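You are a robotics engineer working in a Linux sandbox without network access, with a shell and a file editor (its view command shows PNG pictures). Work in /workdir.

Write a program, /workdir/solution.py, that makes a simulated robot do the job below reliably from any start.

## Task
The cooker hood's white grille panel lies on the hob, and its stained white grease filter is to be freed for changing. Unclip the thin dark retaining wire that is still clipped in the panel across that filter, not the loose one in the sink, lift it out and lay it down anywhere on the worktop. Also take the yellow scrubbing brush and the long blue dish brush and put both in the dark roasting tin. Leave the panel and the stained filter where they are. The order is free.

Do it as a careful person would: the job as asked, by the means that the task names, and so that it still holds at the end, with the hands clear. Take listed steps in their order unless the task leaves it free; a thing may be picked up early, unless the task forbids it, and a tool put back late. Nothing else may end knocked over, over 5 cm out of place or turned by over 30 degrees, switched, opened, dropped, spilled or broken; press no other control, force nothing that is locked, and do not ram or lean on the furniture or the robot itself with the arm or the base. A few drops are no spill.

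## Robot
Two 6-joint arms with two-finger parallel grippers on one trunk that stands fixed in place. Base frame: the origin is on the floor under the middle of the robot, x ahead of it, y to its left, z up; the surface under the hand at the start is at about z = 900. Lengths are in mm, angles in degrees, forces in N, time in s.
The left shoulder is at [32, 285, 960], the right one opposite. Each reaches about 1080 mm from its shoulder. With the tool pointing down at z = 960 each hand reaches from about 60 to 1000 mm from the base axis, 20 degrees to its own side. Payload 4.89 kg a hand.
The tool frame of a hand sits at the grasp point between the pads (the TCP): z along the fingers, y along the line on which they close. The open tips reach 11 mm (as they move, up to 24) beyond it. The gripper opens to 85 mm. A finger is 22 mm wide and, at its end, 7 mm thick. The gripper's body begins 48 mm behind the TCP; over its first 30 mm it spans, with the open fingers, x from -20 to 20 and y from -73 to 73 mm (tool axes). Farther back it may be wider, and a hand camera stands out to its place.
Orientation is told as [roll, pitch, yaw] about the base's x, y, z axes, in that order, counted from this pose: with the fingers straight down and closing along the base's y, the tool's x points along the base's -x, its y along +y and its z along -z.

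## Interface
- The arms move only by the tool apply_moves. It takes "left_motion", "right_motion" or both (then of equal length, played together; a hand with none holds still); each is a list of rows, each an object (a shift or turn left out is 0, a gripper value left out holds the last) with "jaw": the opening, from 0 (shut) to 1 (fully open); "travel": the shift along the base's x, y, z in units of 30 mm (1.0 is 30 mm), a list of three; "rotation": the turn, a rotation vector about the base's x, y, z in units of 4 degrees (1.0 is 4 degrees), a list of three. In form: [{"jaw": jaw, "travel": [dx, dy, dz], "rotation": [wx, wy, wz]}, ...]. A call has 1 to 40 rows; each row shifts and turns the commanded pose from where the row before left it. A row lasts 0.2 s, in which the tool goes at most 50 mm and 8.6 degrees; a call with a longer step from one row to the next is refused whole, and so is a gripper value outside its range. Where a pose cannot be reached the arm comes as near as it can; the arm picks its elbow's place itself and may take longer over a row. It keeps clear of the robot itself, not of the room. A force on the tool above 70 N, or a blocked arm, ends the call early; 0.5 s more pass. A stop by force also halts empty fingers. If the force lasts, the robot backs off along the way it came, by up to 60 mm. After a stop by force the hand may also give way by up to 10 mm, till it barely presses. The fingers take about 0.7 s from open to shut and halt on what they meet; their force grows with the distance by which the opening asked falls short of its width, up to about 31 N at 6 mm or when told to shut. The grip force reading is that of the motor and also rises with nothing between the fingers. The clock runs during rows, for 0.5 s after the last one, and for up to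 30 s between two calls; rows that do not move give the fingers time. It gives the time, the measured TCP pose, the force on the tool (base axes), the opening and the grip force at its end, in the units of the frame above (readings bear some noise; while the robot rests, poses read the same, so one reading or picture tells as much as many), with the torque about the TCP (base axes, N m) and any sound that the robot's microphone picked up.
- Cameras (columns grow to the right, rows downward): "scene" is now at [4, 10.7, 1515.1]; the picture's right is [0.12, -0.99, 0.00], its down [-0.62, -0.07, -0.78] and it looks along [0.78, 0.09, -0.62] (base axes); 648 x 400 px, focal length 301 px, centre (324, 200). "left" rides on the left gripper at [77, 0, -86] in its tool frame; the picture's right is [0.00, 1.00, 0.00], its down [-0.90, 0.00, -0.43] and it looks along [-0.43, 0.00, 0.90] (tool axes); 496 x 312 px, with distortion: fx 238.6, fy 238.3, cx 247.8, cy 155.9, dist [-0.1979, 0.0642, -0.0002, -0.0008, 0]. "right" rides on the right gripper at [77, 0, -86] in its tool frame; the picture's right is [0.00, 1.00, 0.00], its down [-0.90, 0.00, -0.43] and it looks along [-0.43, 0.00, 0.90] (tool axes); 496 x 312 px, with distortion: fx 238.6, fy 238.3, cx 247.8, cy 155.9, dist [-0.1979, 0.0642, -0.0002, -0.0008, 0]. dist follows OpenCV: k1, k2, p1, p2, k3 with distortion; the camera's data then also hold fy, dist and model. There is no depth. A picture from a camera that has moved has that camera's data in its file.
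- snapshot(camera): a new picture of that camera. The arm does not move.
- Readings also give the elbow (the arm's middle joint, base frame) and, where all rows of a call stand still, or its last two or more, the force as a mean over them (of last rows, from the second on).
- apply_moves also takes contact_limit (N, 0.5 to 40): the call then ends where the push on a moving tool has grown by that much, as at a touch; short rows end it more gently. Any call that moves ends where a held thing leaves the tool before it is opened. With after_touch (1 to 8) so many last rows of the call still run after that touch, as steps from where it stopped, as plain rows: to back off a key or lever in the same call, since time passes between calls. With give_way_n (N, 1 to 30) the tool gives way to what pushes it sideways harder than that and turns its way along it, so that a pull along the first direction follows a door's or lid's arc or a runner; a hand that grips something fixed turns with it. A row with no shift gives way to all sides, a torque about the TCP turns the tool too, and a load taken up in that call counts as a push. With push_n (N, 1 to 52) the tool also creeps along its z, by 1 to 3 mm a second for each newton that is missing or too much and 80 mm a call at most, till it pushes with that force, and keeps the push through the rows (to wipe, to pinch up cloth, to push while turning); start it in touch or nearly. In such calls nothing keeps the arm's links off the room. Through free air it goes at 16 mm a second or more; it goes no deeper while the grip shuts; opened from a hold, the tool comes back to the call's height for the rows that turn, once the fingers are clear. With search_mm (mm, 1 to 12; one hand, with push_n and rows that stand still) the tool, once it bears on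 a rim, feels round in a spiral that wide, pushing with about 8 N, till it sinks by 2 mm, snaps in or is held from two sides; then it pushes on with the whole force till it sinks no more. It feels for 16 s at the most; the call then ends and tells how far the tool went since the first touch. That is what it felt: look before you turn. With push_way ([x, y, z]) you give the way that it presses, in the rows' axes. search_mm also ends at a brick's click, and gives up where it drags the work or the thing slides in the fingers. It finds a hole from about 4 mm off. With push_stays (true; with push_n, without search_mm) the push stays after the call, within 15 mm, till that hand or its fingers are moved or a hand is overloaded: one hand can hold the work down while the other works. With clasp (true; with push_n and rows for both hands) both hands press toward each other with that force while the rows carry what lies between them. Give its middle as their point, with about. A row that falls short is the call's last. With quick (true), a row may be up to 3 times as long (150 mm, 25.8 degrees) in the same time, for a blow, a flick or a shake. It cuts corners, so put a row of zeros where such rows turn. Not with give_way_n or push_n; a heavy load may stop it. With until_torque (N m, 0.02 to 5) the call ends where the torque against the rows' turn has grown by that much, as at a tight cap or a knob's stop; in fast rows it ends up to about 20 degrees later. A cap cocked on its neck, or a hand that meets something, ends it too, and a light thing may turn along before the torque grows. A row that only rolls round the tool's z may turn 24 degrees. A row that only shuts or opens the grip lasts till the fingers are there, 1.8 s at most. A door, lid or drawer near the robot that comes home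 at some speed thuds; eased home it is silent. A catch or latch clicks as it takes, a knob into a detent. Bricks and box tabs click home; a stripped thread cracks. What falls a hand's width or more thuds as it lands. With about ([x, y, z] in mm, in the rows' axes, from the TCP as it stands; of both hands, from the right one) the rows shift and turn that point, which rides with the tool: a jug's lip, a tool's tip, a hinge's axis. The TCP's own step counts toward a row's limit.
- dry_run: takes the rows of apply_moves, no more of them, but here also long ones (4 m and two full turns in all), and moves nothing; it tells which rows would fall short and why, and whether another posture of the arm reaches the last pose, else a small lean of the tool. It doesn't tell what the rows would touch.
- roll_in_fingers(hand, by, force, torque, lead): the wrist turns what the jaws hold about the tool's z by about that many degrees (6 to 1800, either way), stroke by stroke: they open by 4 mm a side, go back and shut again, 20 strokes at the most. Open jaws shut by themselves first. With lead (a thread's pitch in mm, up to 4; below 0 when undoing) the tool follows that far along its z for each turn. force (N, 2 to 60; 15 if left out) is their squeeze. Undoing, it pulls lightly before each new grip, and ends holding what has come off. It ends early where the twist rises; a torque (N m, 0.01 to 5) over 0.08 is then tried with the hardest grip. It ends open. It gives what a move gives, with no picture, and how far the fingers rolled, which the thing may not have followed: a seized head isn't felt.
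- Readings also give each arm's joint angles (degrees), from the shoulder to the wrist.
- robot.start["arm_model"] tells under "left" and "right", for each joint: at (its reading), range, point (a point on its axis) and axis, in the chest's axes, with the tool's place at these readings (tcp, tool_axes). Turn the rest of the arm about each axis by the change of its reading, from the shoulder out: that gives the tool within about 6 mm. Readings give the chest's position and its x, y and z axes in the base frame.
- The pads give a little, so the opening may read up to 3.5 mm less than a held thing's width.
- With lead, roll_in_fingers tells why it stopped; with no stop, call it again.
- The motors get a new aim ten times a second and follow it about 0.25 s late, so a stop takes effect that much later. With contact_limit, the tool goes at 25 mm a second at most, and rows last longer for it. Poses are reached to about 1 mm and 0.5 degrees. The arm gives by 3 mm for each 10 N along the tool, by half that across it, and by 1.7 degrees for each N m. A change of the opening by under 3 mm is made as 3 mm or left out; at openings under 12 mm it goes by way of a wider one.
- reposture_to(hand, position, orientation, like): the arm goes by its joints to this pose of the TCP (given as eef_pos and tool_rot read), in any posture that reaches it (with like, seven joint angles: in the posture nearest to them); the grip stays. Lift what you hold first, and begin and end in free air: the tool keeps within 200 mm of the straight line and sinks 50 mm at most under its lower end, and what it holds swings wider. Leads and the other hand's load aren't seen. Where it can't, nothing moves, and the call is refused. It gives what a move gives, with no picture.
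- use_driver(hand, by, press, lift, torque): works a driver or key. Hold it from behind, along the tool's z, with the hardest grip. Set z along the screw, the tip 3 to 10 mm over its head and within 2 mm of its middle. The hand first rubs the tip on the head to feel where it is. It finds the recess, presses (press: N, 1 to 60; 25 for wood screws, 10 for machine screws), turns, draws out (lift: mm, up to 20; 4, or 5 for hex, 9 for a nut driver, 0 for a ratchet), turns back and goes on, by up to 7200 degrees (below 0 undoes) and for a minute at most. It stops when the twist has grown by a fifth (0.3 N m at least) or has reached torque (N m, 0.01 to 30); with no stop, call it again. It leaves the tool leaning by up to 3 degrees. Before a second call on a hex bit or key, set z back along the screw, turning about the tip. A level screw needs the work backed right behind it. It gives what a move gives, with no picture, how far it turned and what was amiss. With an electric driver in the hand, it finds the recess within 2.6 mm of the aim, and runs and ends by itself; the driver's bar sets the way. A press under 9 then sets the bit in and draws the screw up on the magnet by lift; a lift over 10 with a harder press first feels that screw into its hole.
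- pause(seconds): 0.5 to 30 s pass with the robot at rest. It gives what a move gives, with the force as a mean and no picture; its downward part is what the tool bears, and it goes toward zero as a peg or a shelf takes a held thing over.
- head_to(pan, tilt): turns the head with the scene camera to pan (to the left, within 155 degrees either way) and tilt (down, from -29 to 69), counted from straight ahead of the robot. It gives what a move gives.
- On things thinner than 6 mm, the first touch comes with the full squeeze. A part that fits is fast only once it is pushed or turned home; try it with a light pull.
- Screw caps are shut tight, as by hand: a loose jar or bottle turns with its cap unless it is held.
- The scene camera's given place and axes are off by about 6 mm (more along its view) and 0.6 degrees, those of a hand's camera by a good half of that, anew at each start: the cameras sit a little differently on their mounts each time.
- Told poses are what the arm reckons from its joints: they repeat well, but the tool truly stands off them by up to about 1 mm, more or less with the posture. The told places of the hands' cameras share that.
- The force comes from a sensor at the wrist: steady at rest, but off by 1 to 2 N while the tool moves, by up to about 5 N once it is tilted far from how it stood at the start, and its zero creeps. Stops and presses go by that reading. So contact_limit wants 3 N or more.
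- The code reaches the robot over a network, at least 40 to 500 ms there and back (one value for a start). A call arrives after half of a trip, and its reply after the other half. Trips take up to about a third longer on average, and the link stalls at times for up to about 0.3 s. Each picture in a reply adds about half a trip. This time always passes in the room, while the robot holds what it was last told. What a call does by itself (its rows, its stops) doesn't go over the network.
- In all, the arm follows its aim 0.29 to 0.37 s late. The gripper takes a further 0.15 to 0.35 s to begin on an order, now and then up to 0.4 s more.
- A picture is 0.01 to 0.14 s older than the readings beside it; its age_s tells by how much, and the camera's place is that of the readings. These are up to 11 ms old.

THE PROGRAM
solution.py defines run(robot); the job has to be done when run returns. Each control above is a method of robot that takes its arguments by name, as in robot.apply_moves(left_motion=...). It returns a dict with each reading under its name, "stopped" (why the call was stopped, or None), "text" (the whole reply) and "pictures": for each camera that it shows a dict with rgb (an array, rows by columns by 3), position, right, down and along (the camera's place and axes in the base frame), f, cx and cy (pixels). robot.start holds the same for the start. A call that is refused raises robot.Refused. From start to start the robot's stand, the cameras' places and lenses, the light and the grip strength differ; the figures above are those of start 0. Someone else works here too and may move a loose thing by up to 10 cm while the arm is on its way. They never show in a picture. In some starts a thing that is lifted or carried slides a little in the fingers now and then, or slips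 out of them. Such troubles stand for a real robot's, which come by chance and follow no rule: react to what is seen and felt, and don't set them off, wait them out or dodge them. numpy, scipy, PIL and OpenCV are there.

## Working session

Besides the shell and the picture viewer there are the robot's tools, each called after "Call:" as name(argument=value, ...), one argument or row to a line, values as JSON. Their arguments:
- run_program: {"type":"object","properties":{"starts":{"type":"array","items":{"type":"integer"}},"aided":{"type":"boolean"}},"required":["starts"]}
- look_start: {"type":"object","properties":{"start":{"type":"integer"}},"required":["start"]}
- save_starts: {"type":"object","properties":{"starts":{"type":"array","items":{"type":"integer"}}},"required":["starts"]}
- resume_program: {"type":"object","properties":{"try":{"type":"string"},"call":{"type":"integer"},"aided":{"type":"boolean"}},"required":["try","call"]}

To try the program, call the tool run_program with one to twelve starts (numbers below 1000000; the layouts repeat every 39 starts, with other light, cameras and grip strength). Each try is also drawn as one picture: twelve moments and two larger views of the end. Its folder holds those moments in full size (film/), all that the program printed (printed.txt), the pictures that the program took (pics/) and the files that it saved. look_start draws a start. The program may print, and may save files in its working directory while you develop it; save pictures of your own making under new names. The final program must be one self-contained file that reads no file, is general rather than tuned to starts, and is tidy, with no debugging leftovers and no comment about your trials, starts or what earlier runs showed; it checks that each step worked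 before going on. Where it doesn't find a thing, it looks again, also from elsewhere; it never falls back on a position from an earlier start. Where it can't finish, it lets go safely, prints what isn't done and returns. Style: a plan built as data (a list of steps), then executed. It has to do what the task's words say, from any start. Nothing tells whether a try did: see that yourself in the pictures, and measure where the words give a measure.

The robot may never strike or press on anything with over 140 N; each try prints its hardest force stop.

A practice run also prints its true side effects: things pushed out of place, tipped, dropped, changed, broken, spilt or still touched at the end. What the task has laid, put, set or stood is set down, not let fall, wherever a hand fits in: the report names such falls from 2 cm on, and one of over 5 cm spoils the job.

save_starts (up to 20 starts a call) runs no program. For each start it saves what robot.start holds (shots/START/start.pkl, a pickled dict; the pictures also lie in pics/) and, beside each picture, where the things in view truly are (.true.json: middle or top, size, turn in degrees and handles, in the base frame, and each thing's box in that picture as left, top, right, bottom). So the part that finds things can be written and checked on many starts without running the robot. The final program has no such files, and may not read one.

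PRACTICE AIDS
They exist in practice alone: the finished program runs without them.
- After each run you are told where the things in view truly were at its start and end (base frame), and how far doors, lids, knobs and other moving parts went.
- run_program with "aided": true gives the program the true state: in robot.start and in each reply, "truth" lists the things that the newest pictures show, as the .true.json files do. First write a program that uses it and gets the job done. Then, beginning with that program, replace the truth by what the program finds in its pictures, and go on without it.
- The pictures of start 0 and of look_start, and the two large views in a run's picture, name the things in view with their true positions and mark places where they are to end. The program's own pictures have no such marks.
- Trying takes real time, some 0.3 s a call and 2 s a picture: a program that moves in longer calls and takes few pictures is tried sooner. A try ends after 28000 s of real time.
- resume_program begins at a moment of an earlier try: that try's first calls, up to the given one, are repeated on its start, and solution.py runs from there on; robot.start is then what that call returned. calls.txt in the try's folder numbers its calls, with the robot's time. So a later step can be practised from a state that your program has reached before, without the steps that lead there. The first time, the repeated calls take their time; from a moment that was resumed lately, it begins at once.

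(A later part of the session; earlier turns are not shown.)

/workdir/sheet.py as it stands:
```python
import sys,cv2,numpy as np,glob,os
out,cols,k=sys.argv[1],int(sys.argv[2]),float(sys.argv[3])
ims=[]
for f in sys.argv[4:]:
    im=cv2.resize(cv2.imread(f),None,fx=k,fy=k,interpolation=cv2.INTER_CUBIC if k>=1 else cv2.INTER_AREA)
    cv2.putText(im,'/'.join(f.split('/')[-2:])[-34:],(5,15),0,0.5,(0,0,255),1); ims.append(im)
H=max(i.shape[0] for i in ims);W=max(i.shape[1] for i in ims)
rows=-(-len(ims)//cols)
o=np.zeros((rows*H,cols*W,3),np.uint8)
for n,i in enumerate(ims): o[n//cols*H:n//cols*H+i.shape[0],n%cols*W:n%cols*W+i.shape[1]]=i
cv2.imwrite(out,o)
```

Call:
run_program(
  starts=[14001,14522,15003,15640,16210,17007,17777,18350,19021,20208,21345,22890],
)

```text
start 14001: the program ran to its end; ended at 241 s after 108 calls; force stops 0; side effects: none; picture: runs/044_start14001/film.png
truly, at the start (base frame, mm): hood grille panel middle [882.0, -50.0, 998.0], turned -90.0 degrees; scrubbing brush middle [837.0, -170.0, 991.0], turned 0.0 degrees; roasting tin middle [505.0, 150.0, 932.0], turned -90.0 degrees; dish brush middle [917.0, -217.0, 990.0], turned -92.0 degrees; front left knob middle [715.0, -312.0, 920.0], turned to 0.0 degrees (shut 0.0, open 170.0)
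truly, at the end (base frame, mm): hood grille panel middle [883.0, -50.0, 998.0], turned -90.0 degrees; scrubbing brush middle [456.0, 146.0, 946.0], turned 90.0 degrees; roasting tin middle [505.0, 150.0, 932.0], turned -90.0 degrees; dish brush middle [556.0, 142.0, 924.0], turned -90.0 degrees
truly, parts that move: front left knob turns from 0 (shut) to 170 (open) degrees: 0 at the start, 0 to 0 on the way, 0 at the end; spray trigger turns from 0 (shut) to 20 (open) degrees: -0 at the start, -0 to -0 on the way, -0 at the end; left slide bolt slides from 0 (shut) to 12 (open) mm: 0 at the start, 0 to 0 on the way, 0 at the end; back left knob turns from 0 (shut) to 170 (open) degrees: 0 at the start, 0 to 0 on the way, 0 at the end; back right knob turns from 0 (shut) to 170 (open) degrees: 0 at the start, 0 to 0 on the way, 0 at the end; front right knob turns from 0 (shut) to 170 (open) degrees: 0 at the start, 0 to 0 on the way, 0 at the end; oven mode dial turns from 0 (shut) to 270 (open) degrees: 0 at the start, 0 to 0 on the way, 0 at the end; top drawer unit drawer slides from 0 (shut) to 475 (open) mm: 0 at the start, 0 to 0 on the way, 0 at the end
Done.

start 14522: the program ran to its end; ended at 225 s after 108 calls; force stops 0; side effects: none; picture: runs/044_start14522/film.png
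truly, at the start (base frame, mm): hood grille panel middle [882.0, 0.0, 998.0], turned -90.0 degrees; scrubbing brush middle [837.0, -120.0, 991.0], turned 0.0 degrees; roasting tin middle [505.0, 200.0, 932.0], turned -90.0 degrees; dish brush middle [917.0, -167.0, 990.0], turned -92.0 degrees; oven mode dial middle [347.0, 142.0, 806.0], turned to 0.0 degrees (shut 0.0, open 270.0)
truly, at the end (base frame, mm): hood grille panel middle [882.0, 0.0, 998.0], turned -90.0 degrees; scrubbing brush middle [460.0, 192.0, 946.0], turned -91.0 degrees; roasting tin middle [505.0, 200.0, 932.0], turned -90.0 degrees; dish brush middle [561.0, 191.0, 924.0], turned -91.0 degrees
truly, parts that move: oven mode dial turns from 0 (shut) to 270 (open) degrees: 0 at the start, 0 to 0 on the way, 0 at the end; front left knob turns from 0 (shut) to 170 (open) degrees: 0 at the start, 0 to 0 on the way, 0 at the end; left slide bolt slides from 0 (shut) to 12 (open) mm: 0 at the start, 0 to 0 on the way, 0 at the end; spray trigger turns from 0 (shut) to 20 (open) degrees: -0 at the start, -0 to -0 on the way, -0 at the end; back left knob turns from 0 (shut) to 170 (open) degrees: 0 at the start, 0 to 0 on the way, 0 at the end; back right knob turns from 0 (shut) to 170 (open) degrees: 0 at the start, 0 to 0 on the way, 0 at the end; front right knob turns from 0 (shut) to 170 (open) degrees: 0 at the start, 0 to 0 on the way, 0 at the end; top drawer unit drawer slides from 0 (shut) to 475 (open) mm: 0 at the start, 0 to 0 on the way, 0 at the end
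Done.

start 15003: the program ran to its end; ended at 229 s after 110 calls; force stops 0; side effects: none; picture: runs/044_start15003/film.png
truly, at the start (base frame, mm): hood grille panel middle [932.0, 0.0, 998.0], turned -90.0 degrees; scrubbing brush middle [887.0, -120.0, 991.0], turned 0.0 degrees; roasting tin middle [555.0, 200.0, 932.0], turned -90.0 degrees; dish brush middle [967.0, -167.0, 990.0], turned -92.0 degrees; oven temperature dial middle [397.0, -198.0, 806.0], turned to 0.0 degrees (shut 0.0, open 260.0); front left knob middle [765.0, -262.0, 920.0], turned to 0.0 degrees (shut 0.0, open 170.0)
truly, at the end (base frame, mm): hood grille panel middle [932.0, 0.0, 998.0], turned -90.0 degrees; scrubbing brush middle [512.0, 201.0, 946.0], turned 90.0 degrees; roasting tin middle [555.0, 200.0, 932.0], turned -90.0 degrees; dish brush middle [614.0, 197.0, 924.0], turned -92.0 degrees
truly, parts that move: oven temperature dial turns from 0 (shut) to 260 (open) degrees: 0 at the start, 0 to 0 on the way, 0 at the end; front left knob turns from 0 (shut) to 170 (open) degrees: 0 at the start, 0 to 0 on the way, 0 at the end; oven mode dial turns from 0 (shut) to 270 (open) degrees: 0 at the start, 0 to 0 on the way, 0 at the end; left slide bolt slides from 0 (shut) to 12 (open) mm: 0 at the start, 0 to 0 on the way, 0 at the end; spray trigger turns from 0 (shut) to 20 (open) degrees: -0 at the start, -0 to -0 on the way, -0 at the end; back left knob turns from 0 (shut) to 170 (open) degrees: 0 at the start, 0 to 0 on the way, 0 at the end; front right knob turns from 0 (shut) to 170 (open) degrees: 0 at the start, 0 to 0 on the way, 0 at the end; top drawer unit drawer slides from 0 (shut) to 475 (open) mm: 0 at the start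, 0 to 0 on the way, 0 at the end
Done.

start 15640: the program ran to its end; ended at 266 s after 110 calls; force stops 0; side effects: none; picture: runs/044_start15640/film.png
truly, at the start (base frame, mm): hood grille panel middle [932.0, 0.0, 998.0], turned -90.0 degrees; scrubbing brush middle [887.0, -120.0, 991.0], turned 0.0 degrees; roasting tin middle [555.0, 200.0, 932.0], turned -90.0 degrees; dish brush middle [967.0, -167.0, 990.0], turned -92.0 degrees; oven temperature dial middle [397.0, -198.0, 806.0], turned to 0.0 degrees (shut 0.0, open 260.0)
truly, at the end (base frame, mm): hood grille panel middle [931.0, 1.0, 998.0], turned -90.0 degrees; scrubbing brush middle [511.0, 192.0, 946.0], turned -91.0 degrees; roasting tin middle [555.0, 200.0, 932.0], turned -90.0 degrees; dish brush middle [615.0, 193.0, 924.0], turned -96.0 degrees
truly, parts that move: oven temperature dial turns from 0 (shut) to 260 (open) degrees: 0 at the start, 0 to 0 on the way, 0 at the end; oven mode dial turns from 0 (shut) to 270 (open) degrees: 0 at the start, 0 to 0 on the way, 0 at the end; front left knob turns from 0 (shut) to 170 (open) degrees: 0 at the start, 0 to 0 on the way, 0 at the end; left slide bolt slides from 0 (shut) to 12 (open) mm: 0 at the start, 0 to 0 on the way, 0 at the end; spray trigger turns from 0 (shut) to 20 (open) degrees: -0 at the start, -0 to -0 on the way, -0 at the end; back left knob turns from 0 (shut) to 170 (open) degrees: 0 at the start, 0 to 0 on the way, 0 at the end; front right knob turns from 0 (shut) to 170 (open) degrees: 0 at the start, 0 to 0 on the way, 0 at the end; top drawer unit drawer slides from 0 (shut) to 475 (open) mm: 0 at the start, 0 to 0 on the way, 0 at the end
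Done.

start 16210: the program ran to its end; ended at 238 s after 111 calls; force stops 0; side effects: none; picture: runs/044_start16210/film.png
truly, at the start (base frame, mm): hood grille panel middle [932.0, 0.0, 998.0], turned -90.0 degrees; scrubbing brush middle [887.0, -120.0, 991.0], turned 0.0 degrees; roasting tin middle [555.0, 200.0, 932.0], turned -90.0 degrees; dish brush middle [967.0, -167.0, 990.0], turned -92.0 degrees; oven mode dial middle [397.0, 142.0, 806.0], turned to 0.0 degrees (shut 0.0, open 270.0); front left knob middle [765.0, -262.0, 920.0], turned to 0.0 degrees (shut 0.0, open 170.0); oven temperature dial middle [397.0, -198.0, 806.0], turned to 0.0 degrees (shut 0.0, open 260.0)
truly, at the end (base frame, mm): hood grille panel middle [932.0, 0.0, 998.0], turned -90.0 degrees; scrubbing brush middle [506.0, 196.0, 946.0], turned 90.0 degrees; roasting tin middle [555.0, 200.0, 932.0], turned -90.0 degrees; dish brush middle [608.0, 192.0, 924.0], turned -94.0 degrees
truly, parts that move: oven mode dial turns from 0 (shut) to 270 (open) degrees: 0 at the start, 0 to 0 on the way, 0 at the end; front left knob turns from 0 (shut) to 170 (open) degrees: 0 at the start, 0 to 0 on the way, 0 at the end; oven temperature dial turns from 0 (shut) to 260 (open) degrees: 0 at the start, 0 to 0 on the way, 0 at the end; left slide bolt slides from 0 (shut) to 12 (open) mm: 0 at the start, 0 to 0 on the way, 0 at the end; spray trigger turns from 0 (shut) to 20 (open) degrees: -0 at the start, -0 to -0 on the way, -0 at the end; back left knob turns from 0 (shut) to 170 (open) degrees: 0 at the start, 0 to 0 on the way, 0 at the end; front right knob turns from 0 (shut) to 170 (open) degrees: 0 at the start, 0 to 0 on the way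, 0 at the end; top drawer unit drawer slides from 0 (shut) to 475 (open) mm: 0 at the start, 0 to 0 on the way, 0 at the end
Done.

start 17007: the program ran to its end; ended at 231 s after 109 calls; force stops 0; side effects: none; picture: runs/044_start17007/film.png
truly, at the start (base frame, mm): hood grille panel middle [882.0, -50.0, 998.0], turned -90.0 degrees; scrubbing brush middle [837.0, -170.0, 991.0], turned 0.0 degrees; roasting tin middle [505.0, 150.0, 932.0], turned -90.0 degrees; dish brush middle [917.0, -217.0, 990.0], turned -92.0 degrees; oven mode dial middle [347.0, 92.0, 806.0], turned to 0.0 degrees (shut 0.0, open 270.0)
truly, at the end (base frame, mm): hood grille panel middle [882.0, -50.0, 998.0], turned -90.0 degrees; scrubbing brush middle [459.0, 148.0, 946.0], turned 90.0 degrees; roasting tin middle [505.0, 150.0, 932.0], turned -90.0 degrees; dish brush middle [558.0, 143.0, 924.0], turned -90.0 degrees
truly, parts that move: oven mode dial turns from 0 (shut) to 270 (open) degrees: 0 at the start, 0 to 0 on the way, 0 at the end; front left knob turns from 0 (shut) to 170 (open) degrees: 0 at the start, 0 to 0 on the way, 0 at the end; left slide bolt slides from 0 (shut) to 12 (open) mm: 0 at the start, 0 to 0 on the way, 0 at the end; spray trigger turns from 0 (shut) to 20 (open) degrees: -0 at the start, -0 to -0 on the way, -0 at the end; back left knob turns from 0 (shut) to 170 (open) degrees: 0 at the start, 0 to 0 on the way, 0 at the end; back right knob turns from 0 (shut) to 170 (open) degrees: 0 at the start, 0 to 0 on the way, 0 at the end; front right knob turns from 0 (shut) to 170 (open) degrees: 0 at the start, 0 to 0 on the way, 0 at the end; top drawer unit drawer slides from 0 (shut) to 475 (open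) mm: 0 at the start, 0 to 0 on the way, 0 at the end
Done.

start 17777: the program ran to its end; ended at 245 s after 108 calls; force stops 0; side effects: none; picture: runs/044_start17777/film.png
truly, at the start (base frame, mm): hood grille panel middle [882.0, 0.0, 998.0], turned -90.0 degrees; scrubbing brush middle [837.0, -120.0, 991.0], turned 0.0 degrees; roasting tin middle [505.0, 200.0, 932.0], turned -90.0 degrees; dish brush middle [917.0, -167.0, 990.0], turned -92.0 degrees; front left knob middle [715.0, -262.0, 920.0], turned to 0.0 degrees (shut 0.0, open 170.0); oven temperature dial middle [347.0, -198.0, 806.0], turned to 0.0 degrees (shut 0.0, open 260.0); oven mode dial middle [347.0, 142.0, 806.0], turned to 0.0 degrees (shut 0.0, open 270.0)
truly, at the end (base frame, mm): hood grille panel middle [882.0, 0.0, 998.0], turned -90.0 degrees; scrubbing brush middle [456.0, 194.0, 946.0], turned -90.0 degrees; roasting tin middle [505.0, 200.0, 932.0], turned -90.0 degrees; dish brush middle [560.0, 192.0, 924.0], turned -90.0 degrees
truly, parts that move: front left knob turns from 0 (shut) to 170 (open) degrees: 0 at the start, 0 to 0 on the way, 0 at the end; oven temperature dial turns from 0 (shut) to 260 (open) degrees: 0 at the start, 0 to 0 on the way, 0 at the end; oven mode dial turns from 0 (shut) to 270 (open) degrees: 0 at the start, 0 to 0 on the way, 0 at the end; spray trigger turns from 0 (shut) to 20 (open) degrees: -0 at the start, -0 to -0 on the way, -0 at the end; left slide bolt slides from 0 (shut) to 12 (open) mm: 0 at the start, 0 to 0 on the way, -0 at the end; back left knob turns from 0 (shut) to 170 (open) degrees: 0 at the start, 0 to 0 on the way, 0 at the end; back right knob turns from 0 (shut) to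 170 (open) degrees: 0 at the start, 0 to 0 on the way, 0 at the end; front right knob turns from 0 (shut) to 170 (open) degrees: 0 at the start, 0 to 0 on the way, 0 at the end
Done.

start 18350: the program ran to its end; ended at 242 s after 115 calls; force stops 0; side effects: none; picture: runs/044_start18350/film.png
truly, at the start (base frame, mm): hood grille panel middle [882.0, 0.0, 998.0], turned -90.0 degrees; scrubbing brush middle [837.0, -120.0, 991.0], turned 0.0 degrees; roasting tin middle [505.0, 200.0, 932.0], turned -90.0 degrees; dish brush middle [917.0, -167.0, 990.0], turned -92.0 degrees; oven mode dial middle [347.0, 142.0, 806.0], turned to 0.0 degrees (shut 0.0, open 270.0)
truly, at the end (base frame, mm): hood grille panel middle [882.0, 0.0, 998.0], turned -90.0 degrees; scrubbing brush middle [458.0, 196.0, 946.0], turned 90.0 degrees; roasting tin middle [505.0, 200.0, 932.0], turned -90.0 degrees; dish brush middle [561.0, 192.0, 924.0], turned -90.0 degrees
truly, parts that move: oven mode dial turns from 0 (shut) to 270 (open) degrees: 0 at the start, 0 to 0 on the way, 0 at the end; front left knob turns from 0 (shut) to 170 (open) degrees: 0 at the start, 0 to 0 on the way, 0 at the end; left slide bolt slides from 0 (shut) to 12 (open) mm: 0 at the start, 0 to 0 on the way, -0 at the end; spray trigger turns from 0 (shut) to 20 (open) degrees: -0 at the start, -0 to -0 on the way, -0 at the end; back left knob turns from 0 (shut) to 170 (open) degrees: 0 at the start, 0 to 0 on the way, 0 at the end; back right knob turns from 0 (shut) to 170 (open) degrees: 0 at the start, 0 to 0 on the way, 0 at the end; front right knob turns from 0 (shut) to 170 (open) degrees: 0 at the start, 0 to 0 on the way, 0 at the end; top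 drawer unit drawer slides from 0 (shut) to 475 (open) mm: 0 at the start, 0 to 0 on the way, 0 at the end
Done.

start 19021: the program ran to its end; ended at 255 s after 110 calls; force stops 0; side effects: none; picture: runs/044_start19021/film.png
truly, at the start (base frame, mm): hood grille panel middle [882.0, 0.0, 998.0], turned -90.0 degrees; scrubbing brush middle [837.0, -120.0, 991.0], turned 0.0 degrees; roasting tin middle [505.0, 200.0, 932.0], turned -90.0 degrees; dish brush middle [917.0, -167.0, 990.0], turned -92.0 degrees; front left knob middle [715.0, -262.0, 920.0], turned to 0.0 degrees (shut 0.0, open 170.0); front right knob middle [793.0, -262.0, 920.0], turned to 0.0 degrees (shut 0.0, open 170.0); oven mode dial middle [347.0, 142.0, 806.0], turned to 0.0 degrees (shut 0.0, open 270.0); back left knob middle [871.0, -262.0, 920.0], turned to 0.0 degrees (shut 0.0, open 170.0)
truly, at the end (base frame, mm): hood grille panel middle [882.0, 0.0, 998.0], turned -90.0 degrees; scrubbing brush middle [458.0, 200.0, 946.0], turned 90.0 degrees; roasting tin middle [505.0, 200.0, 932.0], turned -90.0 degrees; dish brush middle [559.0, 194.0, 924.0], turned -90.0 degrees
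truly, parts that move: front left knob turns from 0 (shut) to 170 (open) degrees: 0 at the start, 0 to 0 on the way, 0 at the end; front right knob turns from 0 (shut) to 170 (open) degrees: 0 at the start, 0 to 0 on the way, 0 at the end; oven mode dial turns from 0 (shut) to 270 (open) degrees: 0 at the start, 0 to 0 on the way, 0 at the end; back left knob turns from 0 (shut) to 170 (open) degrees: 0 at the start, 0 to 0 on the way, 0 at the end; left slide bolt slides from 0 (shut) to 12 (open) mm: 0 at the start, 0 to 0 on the way, 0 at the end; spray trigger turns from 0 (shut) to 20 (open) degrees: -0 at the start, -0 to -0 on the way, -0 at the end; back right knob turns from 0 (shut) to 170 (open) degrees: 0 at the start, 0 to 0 on the way, 0 at the end; top drawer unit drawer slides from 0 (shut) to 475 (open) mm: 0 at the start, 0 to 0 on the way, 0 at the end
Done.

start 20208: the program ran to its end; ended at 236 s after 111 calls; force stops 0; side effects: none; picture: runs/044_start20208/film.png
truly, at the start (base frame, mm): hood grille panel middle [882.0, -50.0, 998.0], turned -90.0 degrees; scrubbing brush middle [837.0, -170.0, 991.0], turned 0.0 degrees; roasting tin middle [505.0, 150.0, 932.0], turned -90.0 degrees; dish brush middle [917.0, -217.0, 990.0], turned -92.0 degrees; front left knob middle [715.0, -312.0, 920.0], turned to 0.0 degrees (shut 0.0, open 170.0); oven temperature dial middle [347.0, -248.0, 806.0], turned to 0.0 degrees (shut 0.0, open 260.0)
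truly, at the end (base frame, mm): hood grille panel middle [882.0, -50.0, 998.0], turned -90.0 degrees; scrubbing brush middle [455.0, 148.0, 946.0], turned -90.0 degrees; roasting tin middle [505.0, 150.0, 932.0], turned -90.0 degrees; dish brush middle [556.0, 147.0, 924.0], turned -90.0 degrees
truly, parts that move: front left knob turns from 0 (shut) to 170 (open) degrees: 0 at the start, 0 to 0 on the way, 0 at the end; oven temperature dial turns from 0 (shut) to 260 (open) degrees: 0 at the start, 0 to 0 on the way, 0 at the end; left slide bolt slides from 0 (shut) to 12 (open) mm: 0 at the start, 0 to 0 on the way, -0 at the end; spray trigger turns from 0 (shut) to 20 (open) degrees: -0 at the start, -0 to -0 on the way, -0 at the end; back left knob turns from 0 (shut) to 170 (open) degrees: 0 at the start, 0 to 0 on the way, 0 at the end; back right knob turns from 0 (shut) to 170 (open) degrees: 0 at the start, 0 to 0 on the way, 0 at the end; front right knob turns from 0 (shut) to 170 (open) degrees: 0 at the start, 0 to 0 on the way, 0 at the end; oven mode dial turns from 0 (shut) to 270 (open) degrees: 0 at the start, 0 to 0 on the way, 0 at the end
Done.

start 21345: the program ran to its end; ended at 235 s after 108 calls; force stops 0; side effects: none; picture: runs/044_start21345/film.png
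truly, at the start (base frame, mm): hood grille panel middle [882.0, -50.0, 998.0], turned -90.0 degrees; scrubbing brush middle [837.0, -170.0, 991.0], turned 0.0 degrees; roasting tin middle [505.0, 150.0, 932.0], turned -90.0 degrees; dish brush middle [917.0, -217.0, 990.0], turned -92.0 degrees; oven temperature dial middle [347.0, -248.0, 806.0], turned to 0.0 degrees (shut 0.0, open 260.0)
truly, at the end (base frame, mm): hood grille panel middle [882.0, -50.0, 998.0], turned -90.0 degrees; scrubbing brush middle [459.0, 145.0, 946.0], turned 90.0 degrees; roasting tin middle [505.0, 150.0, 932.0], turned -90.0 degrees; dish brush middle [558.0, 141.0, 924.0], turned -90.0 degrees
truly, parts that move: oven temperature dial turns from 0 (shut) to 260 (open) degrees: 0 at the start, 0 to 0 on the way, 0 at the end; left slide bolt slides from 0 (shut) to 12 (open) mm: 0 at the start, 0 to 0 on the way, 0 at the end; spray trigger turns from 0 (shut) to 20 (open) degrees: -0 at the start, -0 to -0 on the way, -0 at the end; back left knob turns from 0 (shut) to 170 (open) degrees: 0 at the start, 0 to 0 on the way, 0 at the end; back right knob turns from 0 (shut) to 170 (open) degrees: 0 at the start, 0 to 0 on the way, 0 at the end; front right knob turns from 0 (shut) to 170 (open) degrees: 0 at the start, 0 to 0 on the way, 0 at the end; front left knob turns from 0 (shut) to 170 (open) degrees: 0 at the start, 0 to 0 on the way, 0 at the end; oven mode dial turns from 0 (shut) to 270 (open) degrees: 0 at the start, 0 to 0 on the way, 0 at the end
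Done.

start 22890: the program ran to its end; ended at 236 s after 108 calls; force stops 0; side effects: none; picture: runs/044_start22890/film.png
truly, at the start (base frame, mm): hood grille panel middle [882.0, 0.0, 998.0], turned -90.0 degrees; scrubbing brush middle [837.0, -120.0, 991.0], turned 0.0 degrees; roasting tin middle [505.0, 200.0, 932.0], turned -90.0 degrees; dish brush middle [917.0, -167.0, 990.0], turned -92.0 degrees; front left knob middle [715.0, -262.0, 920.0], turned to 0.0 degrees (shut 0.0, open 170.0); oven temperature dial middle [347.0, -198.0, 806.0], turned to 0.0 degrees (shut 0.0, open 260.0)
truly, at the end (base frame, mm): hood grille panel middle [883.0, 2.0, 998.0], turned -90.0 degrees; scrubbing brush middle [461.0, 195.0, 946.0], turned 90.0 degrees; roasting tin middle [505.0, 200.0, 932.0], turned -90.0 degrees; dish brush middle [561.0, 191.0, 924.0], turned -90.0 degrees
truly, parts that move: front left knob turns from 0 (shut) to 170 (open) degrees: 0 at the start, 0 to 0 on the way, 0 at the end; oven temperature dial turns from 0 (shut) to 260 (open) degrees: 0 at the start, 0 to 0 on the way, 0 at the end; oven mode dial turns from 0 (shut) to 270 (open) degrees: 0 at the start, 0 to 0 on the way, 0 at the end; left slide bolt slides from 0 (shut) to 12 (open) mm: 0 at the start, 0 to 0 on the way, -0 at the end; spray trigger turns from 0 (shut) to 20 (open) degrees: -0 at the start, -0 to -0 on the way, -0 at the end; back left knob turns from 0 (shut) to 170 (open) degrees: 0 at the start, 0 to 0 on the way, 0 at the end; back right knob turns from 0 (shut) to 170 (open) degrees: 0 at the start, 0 to 0 on the way, 0 at the end; front right knob turns from 0 (shut) to 170 (open) degrees: 0 at the start,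 0 to 0 on the way, 0 at the end
Done.
```

```bash
cd /workdir && ls runs/044_start14001 runs/044_start14001/pics runs/044_start14001/film | tr '\n' ' '; echo; for d in runs/044_*; do echo $d $(ls $d/pics/*.png | wc -l) $(cat $d/printed.txt | tr '\n' '|'); done; python3 sheet.py v/end044.png 4 0.9 $(for d in runs/044_*; do ls $d/pics/*_left.png | tail -3 | head -1; done); python3 sheet.py v/sc044.png 3 0.9 $(for d in runs/044_*; do ls $d/pics/*_scene.png | tail -1; done)
```

```text
runs/044_start14001: calls.txt film film.png pics printed.txt solution.py  runs/044_start14001/film: 00_0s.png 01_16s.png 02_29s.png 03_50s.png 04_69s.png 05_91s.png 06_110s.png 07_130s.png 08_146s.png 09_174s.png 10_209s.png 11_241s.png  runs/044_start14001/pics: 000_left.json 000_left.png 000_right.json 000_right.png 000_scene.json 000_scene.png 005_scene.json 005_scene.png 007_right.json 007_right.png 010_scene.json 010_scene.png 011_scene.json 011_scene.png 013_right.json 013_right.png 016_right.json 016_right.png 018_scene.json 018_scene.png 020_right.json 020_right.png 023_right.json 023_right.png 025_right.json 025_right.png 030_right.json 030_right.png 032_scene.json 032_scene.png 034_right.json 034_right.png 037_scene.json 037_scene.png 038_right.json 038_right.png 041_scene.json 041_scene.png 046_scene.json 046_scene.png 048_right.json 048_right.png 051_right.json 051_right.png 053_scene.json 053_scene.png 055_right.json 055_right.png 058_right.json 058_right.png 060_right.json 060_right.png 064_right.json 064_right.png 067_scene.json 067_scene.png 069_right.json 069_right.png 072_scene.json 072_scene.png 073_right.json 073_right.png 076_scene.json 076_scene.png 081_scene.json 081_scene.png 083_right.json 083_right.png 086_right.json 086_right.png 088_scene.json 088_scene.png 090_right.json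 090_right.png 092_right.json 092_right.png 095_scene.json 095_scene.png 097_left.json 097_left.png 099_left.json 099_left.png 102_left.json 102_left.png 105_left.json 105_left.png 124_scene.json 124_scene.png 126_left.json 126_left.png 128_left.json 128_left.png 130_left.json 130_left.png 
runs/044_start14001 47 Done.|
runs/044_start14522 47 Done.|
runs/044_start15003 48 Done.|
runs/044_start15640 48 Done.|
runs/044_start16210 48 Done.|
runs/044_start17007 47 Done.|
runs/044_start17777 47 Done.|
runs/044_start18350 50 Done.|
runs/044_start19021 47 Done.|
runs/044_start20208 47 Done.|
runs/044_start21345 47 Done.|
runs/044_start22890 47 Done.|
```

View /workdir/v/end044.png

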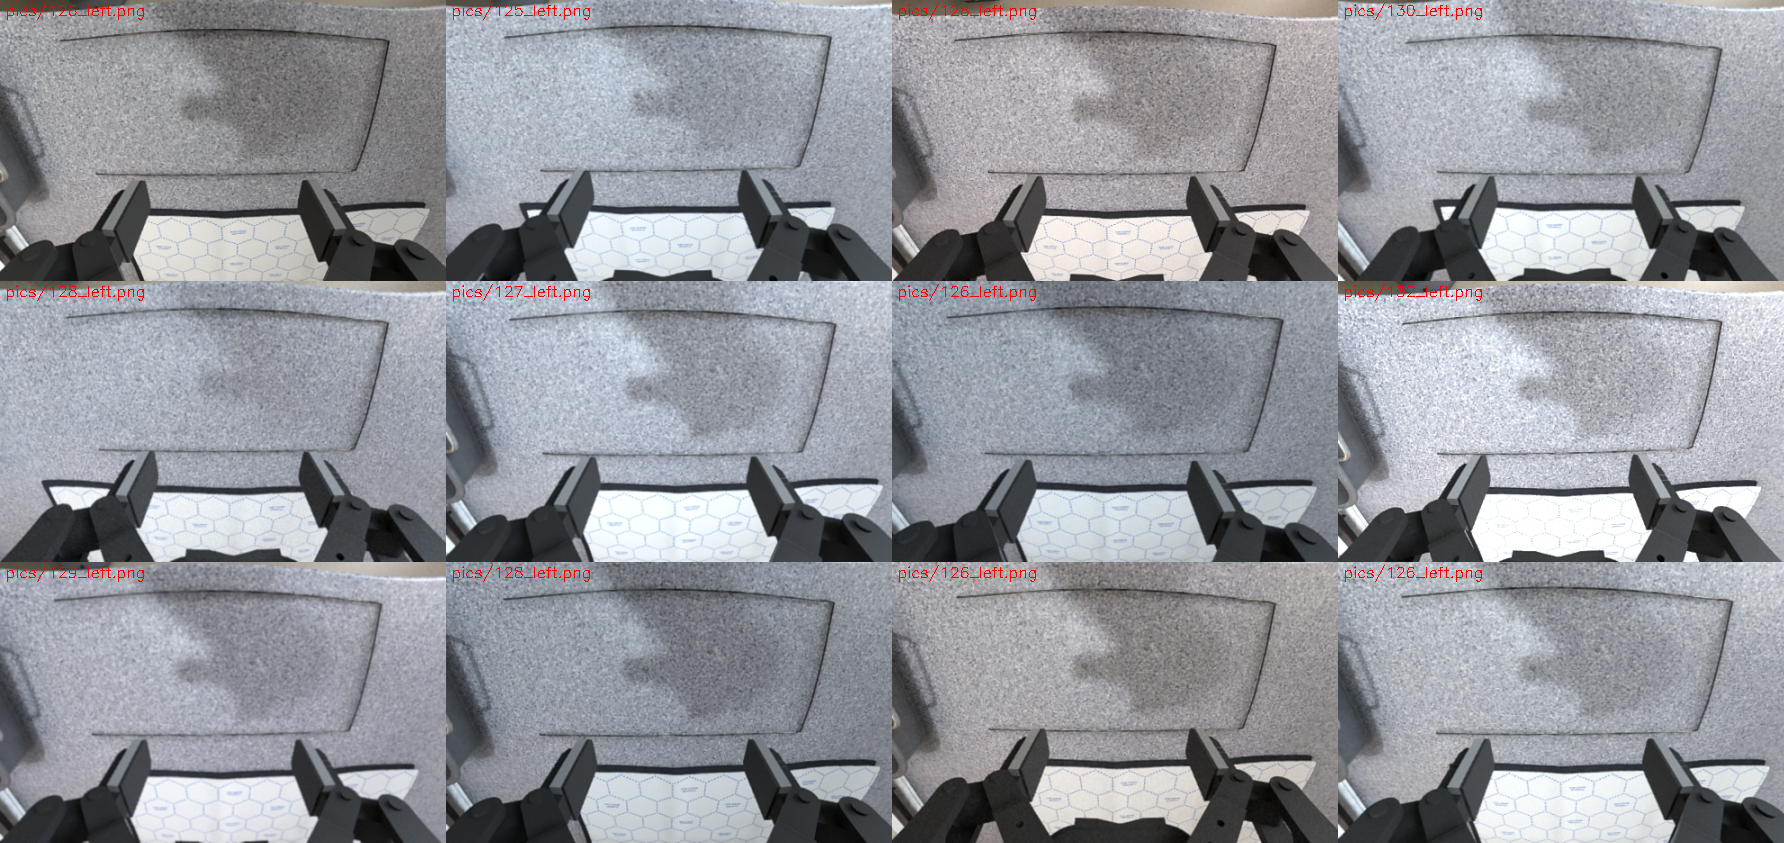

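View /workdir/v/sc044.png

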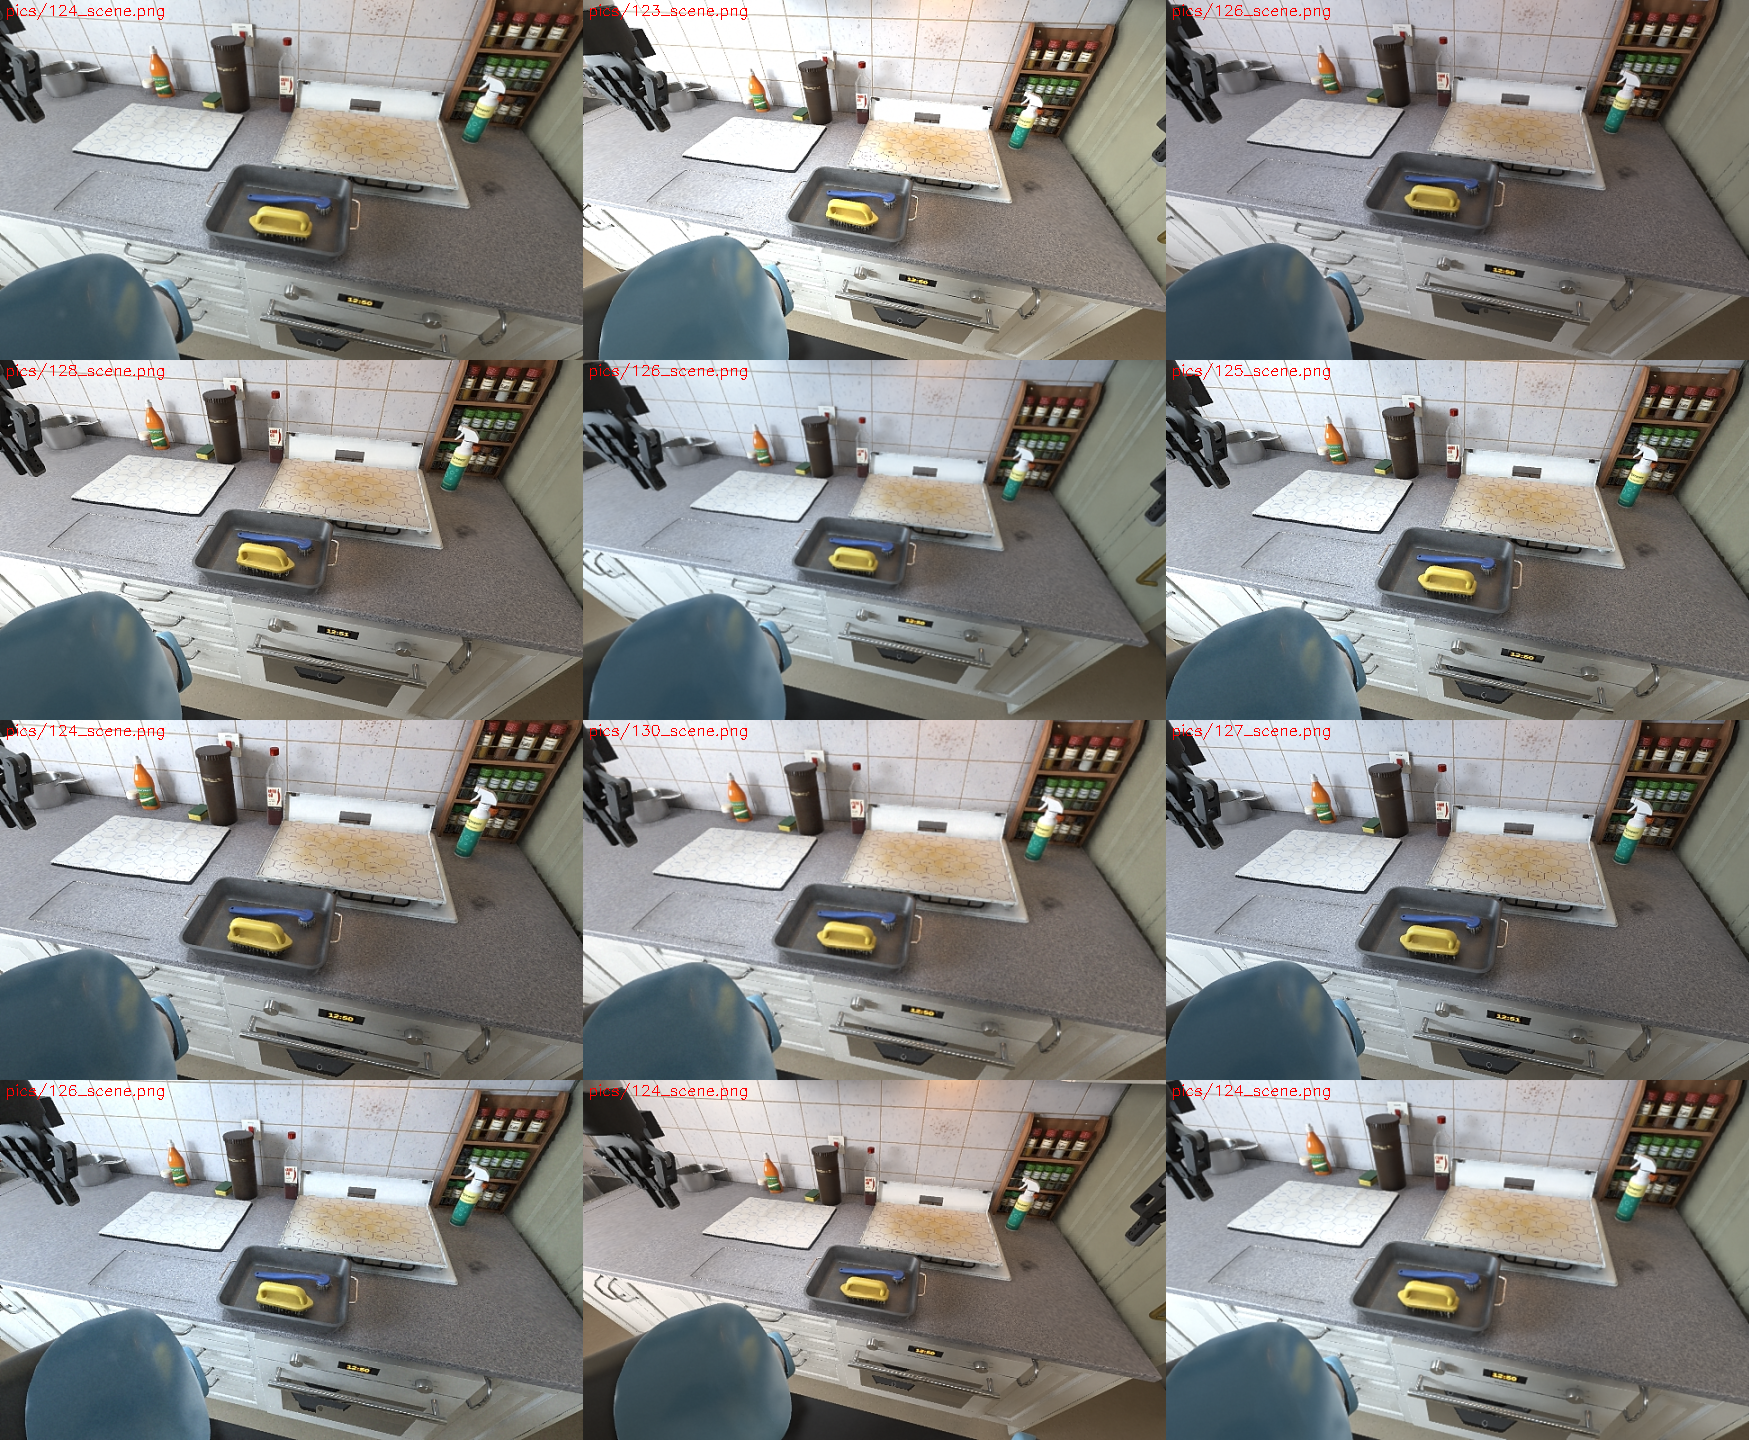

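```bash
cd /workdir && cut -c1-110 runs/044_start18350/calls.txt | sed -n 28,50p; python3 - <<'E'
import glob,json,cv2,numpy as np
rows=[]
for d in sorted(glob.glob('/workdir/runs/044_*')):
    s=sorted(glob.glob(d+'/pics/*_scene.png'))
    tiles=[]
    for k in (3,8):
        im=cv2.imread(s[k])[60:240,290:530]; im=cv2.resize(im,None,fx=1.2,fy=1.2)
        cv2.putText(im,d.split('start')[1]+' '+s[k].split('/')[-1][:3],(3,14),0,.5,(0,0,255),1); tiles.append(im)
    rows.append(np.hstack(tiles))
cv2.imwrite('/workdir/v/y044.png',np.vstack([np.hstack(rows[i:i+3]) for i in range(0,12,3)]))
E
python3 sheet.py v/s18350.png 4 0.8 $(ls runs/044_start18350/pics/0[3-8]*_right.png | head -16)
```

```text
28 53.2 s snapshot
29 61.2 s apply_moves
30 61.4 s snapshot
31 62.1 s snapshot
32 68.2 s apply_moves
33 68.4 s snapshot
34 70.3 s apply_moves
35 71.8 s apply_moves
36 76.9 s apply_moves
37 77.0 s snapshot
38 81.6 s apply_moves
39 81.8 s snapshot
40 84.8 s apply_moves
41 84.9 s snapshot
42 89.5 s apply_moves
43 89.6 s snapshot
44 94.8 s apply_moves
45 95.0 s snapshot
46 98.0 s apply_moves
47 98.2 s snapshot
48 102.8 s apply_moves
49 103.0 s snapshot
50 104.6 s apply_moves
```

View /workdir/v/y044.png

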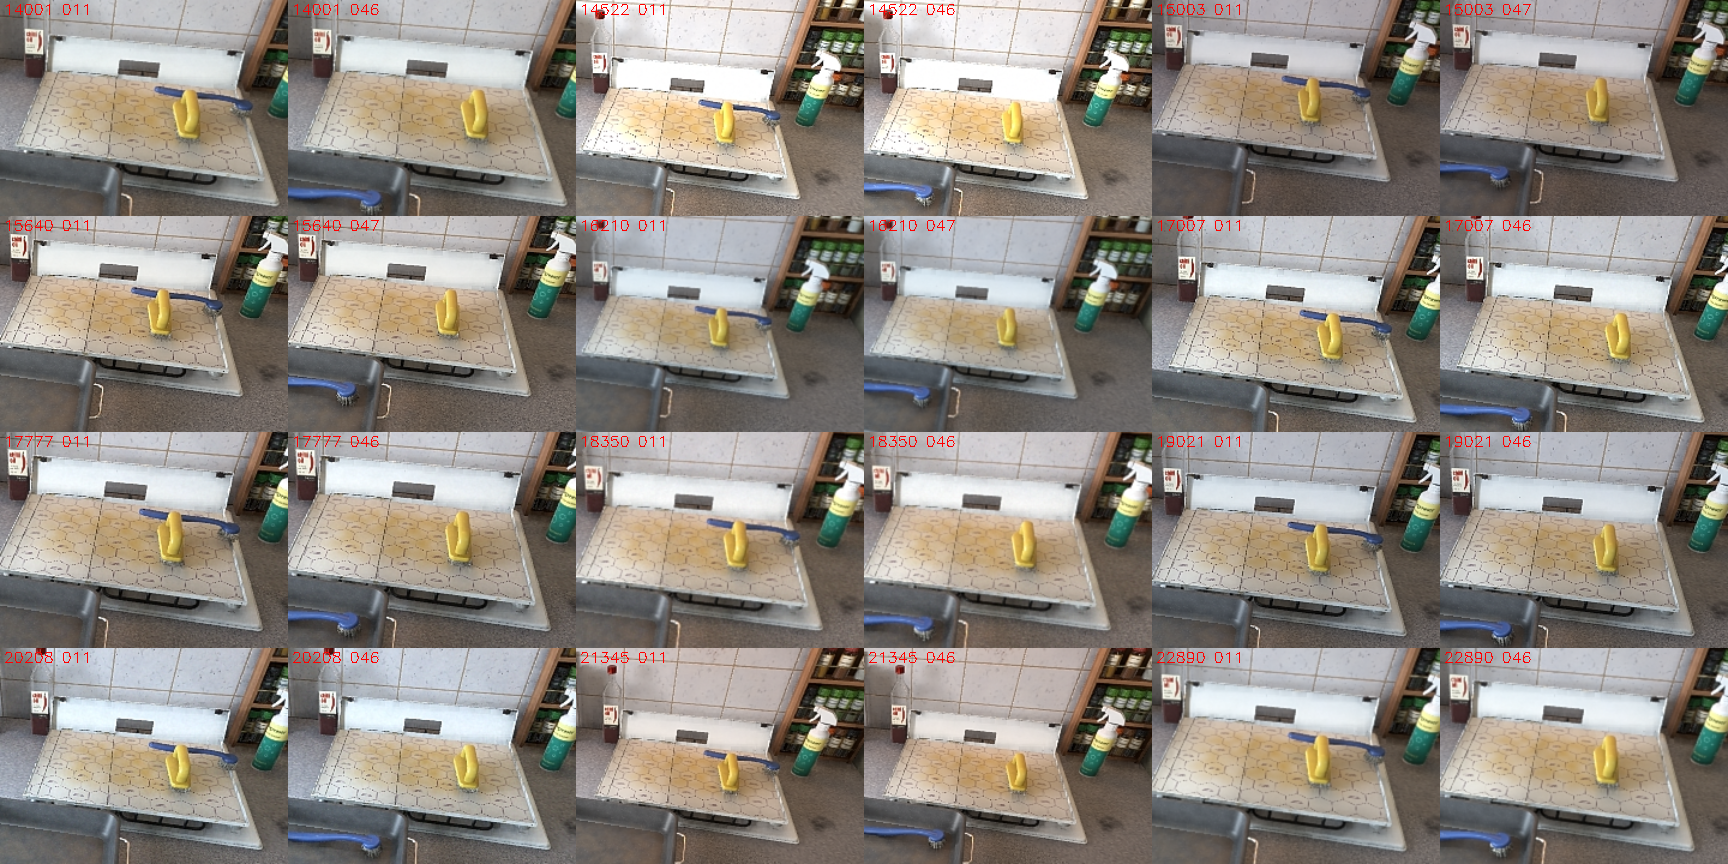

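View /workdir/v/s18350.png

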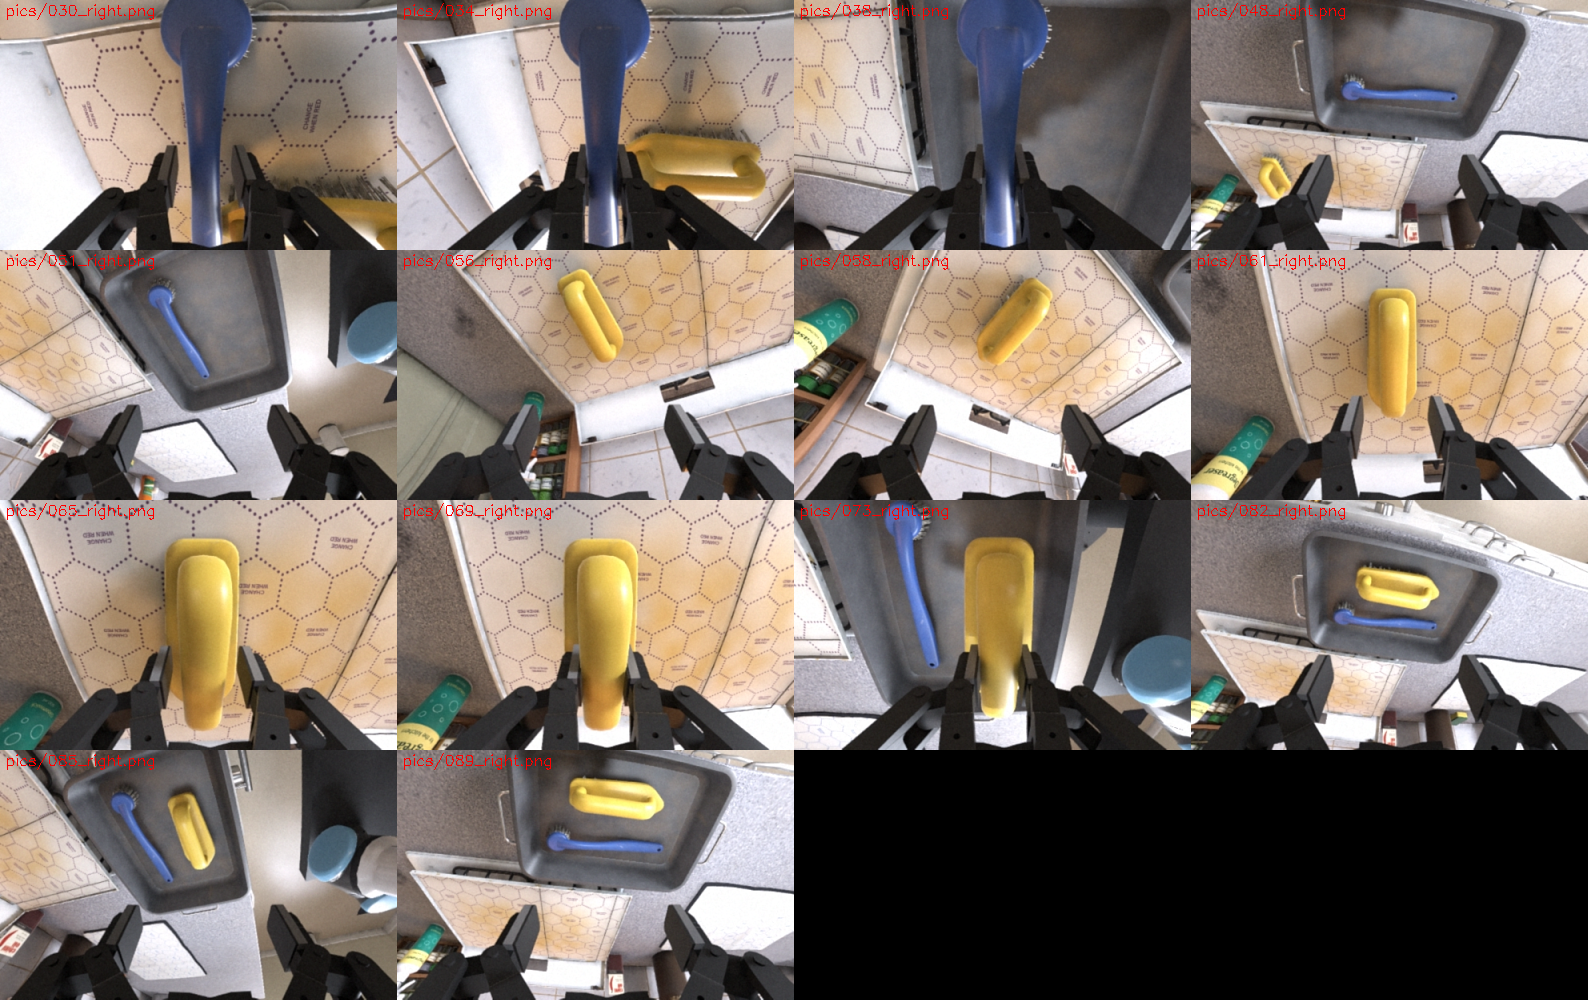

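```bash
cd /workdir && ls runs/044_start18350/pics/*_left.png | xargs -n1 basename | tr '\n' ' '; python3 sheet.py v/s18350.png 4 0.8 $(ls runs/044_start18350/pics/*_left.png | tail -n +2)
```

```text
000_left.png 096_left.png 098_left.png 101_left.png 104_left.png 107_left.png 109_left.png 111_left.png 132_left.png 134_left.png 136_left.png 
```

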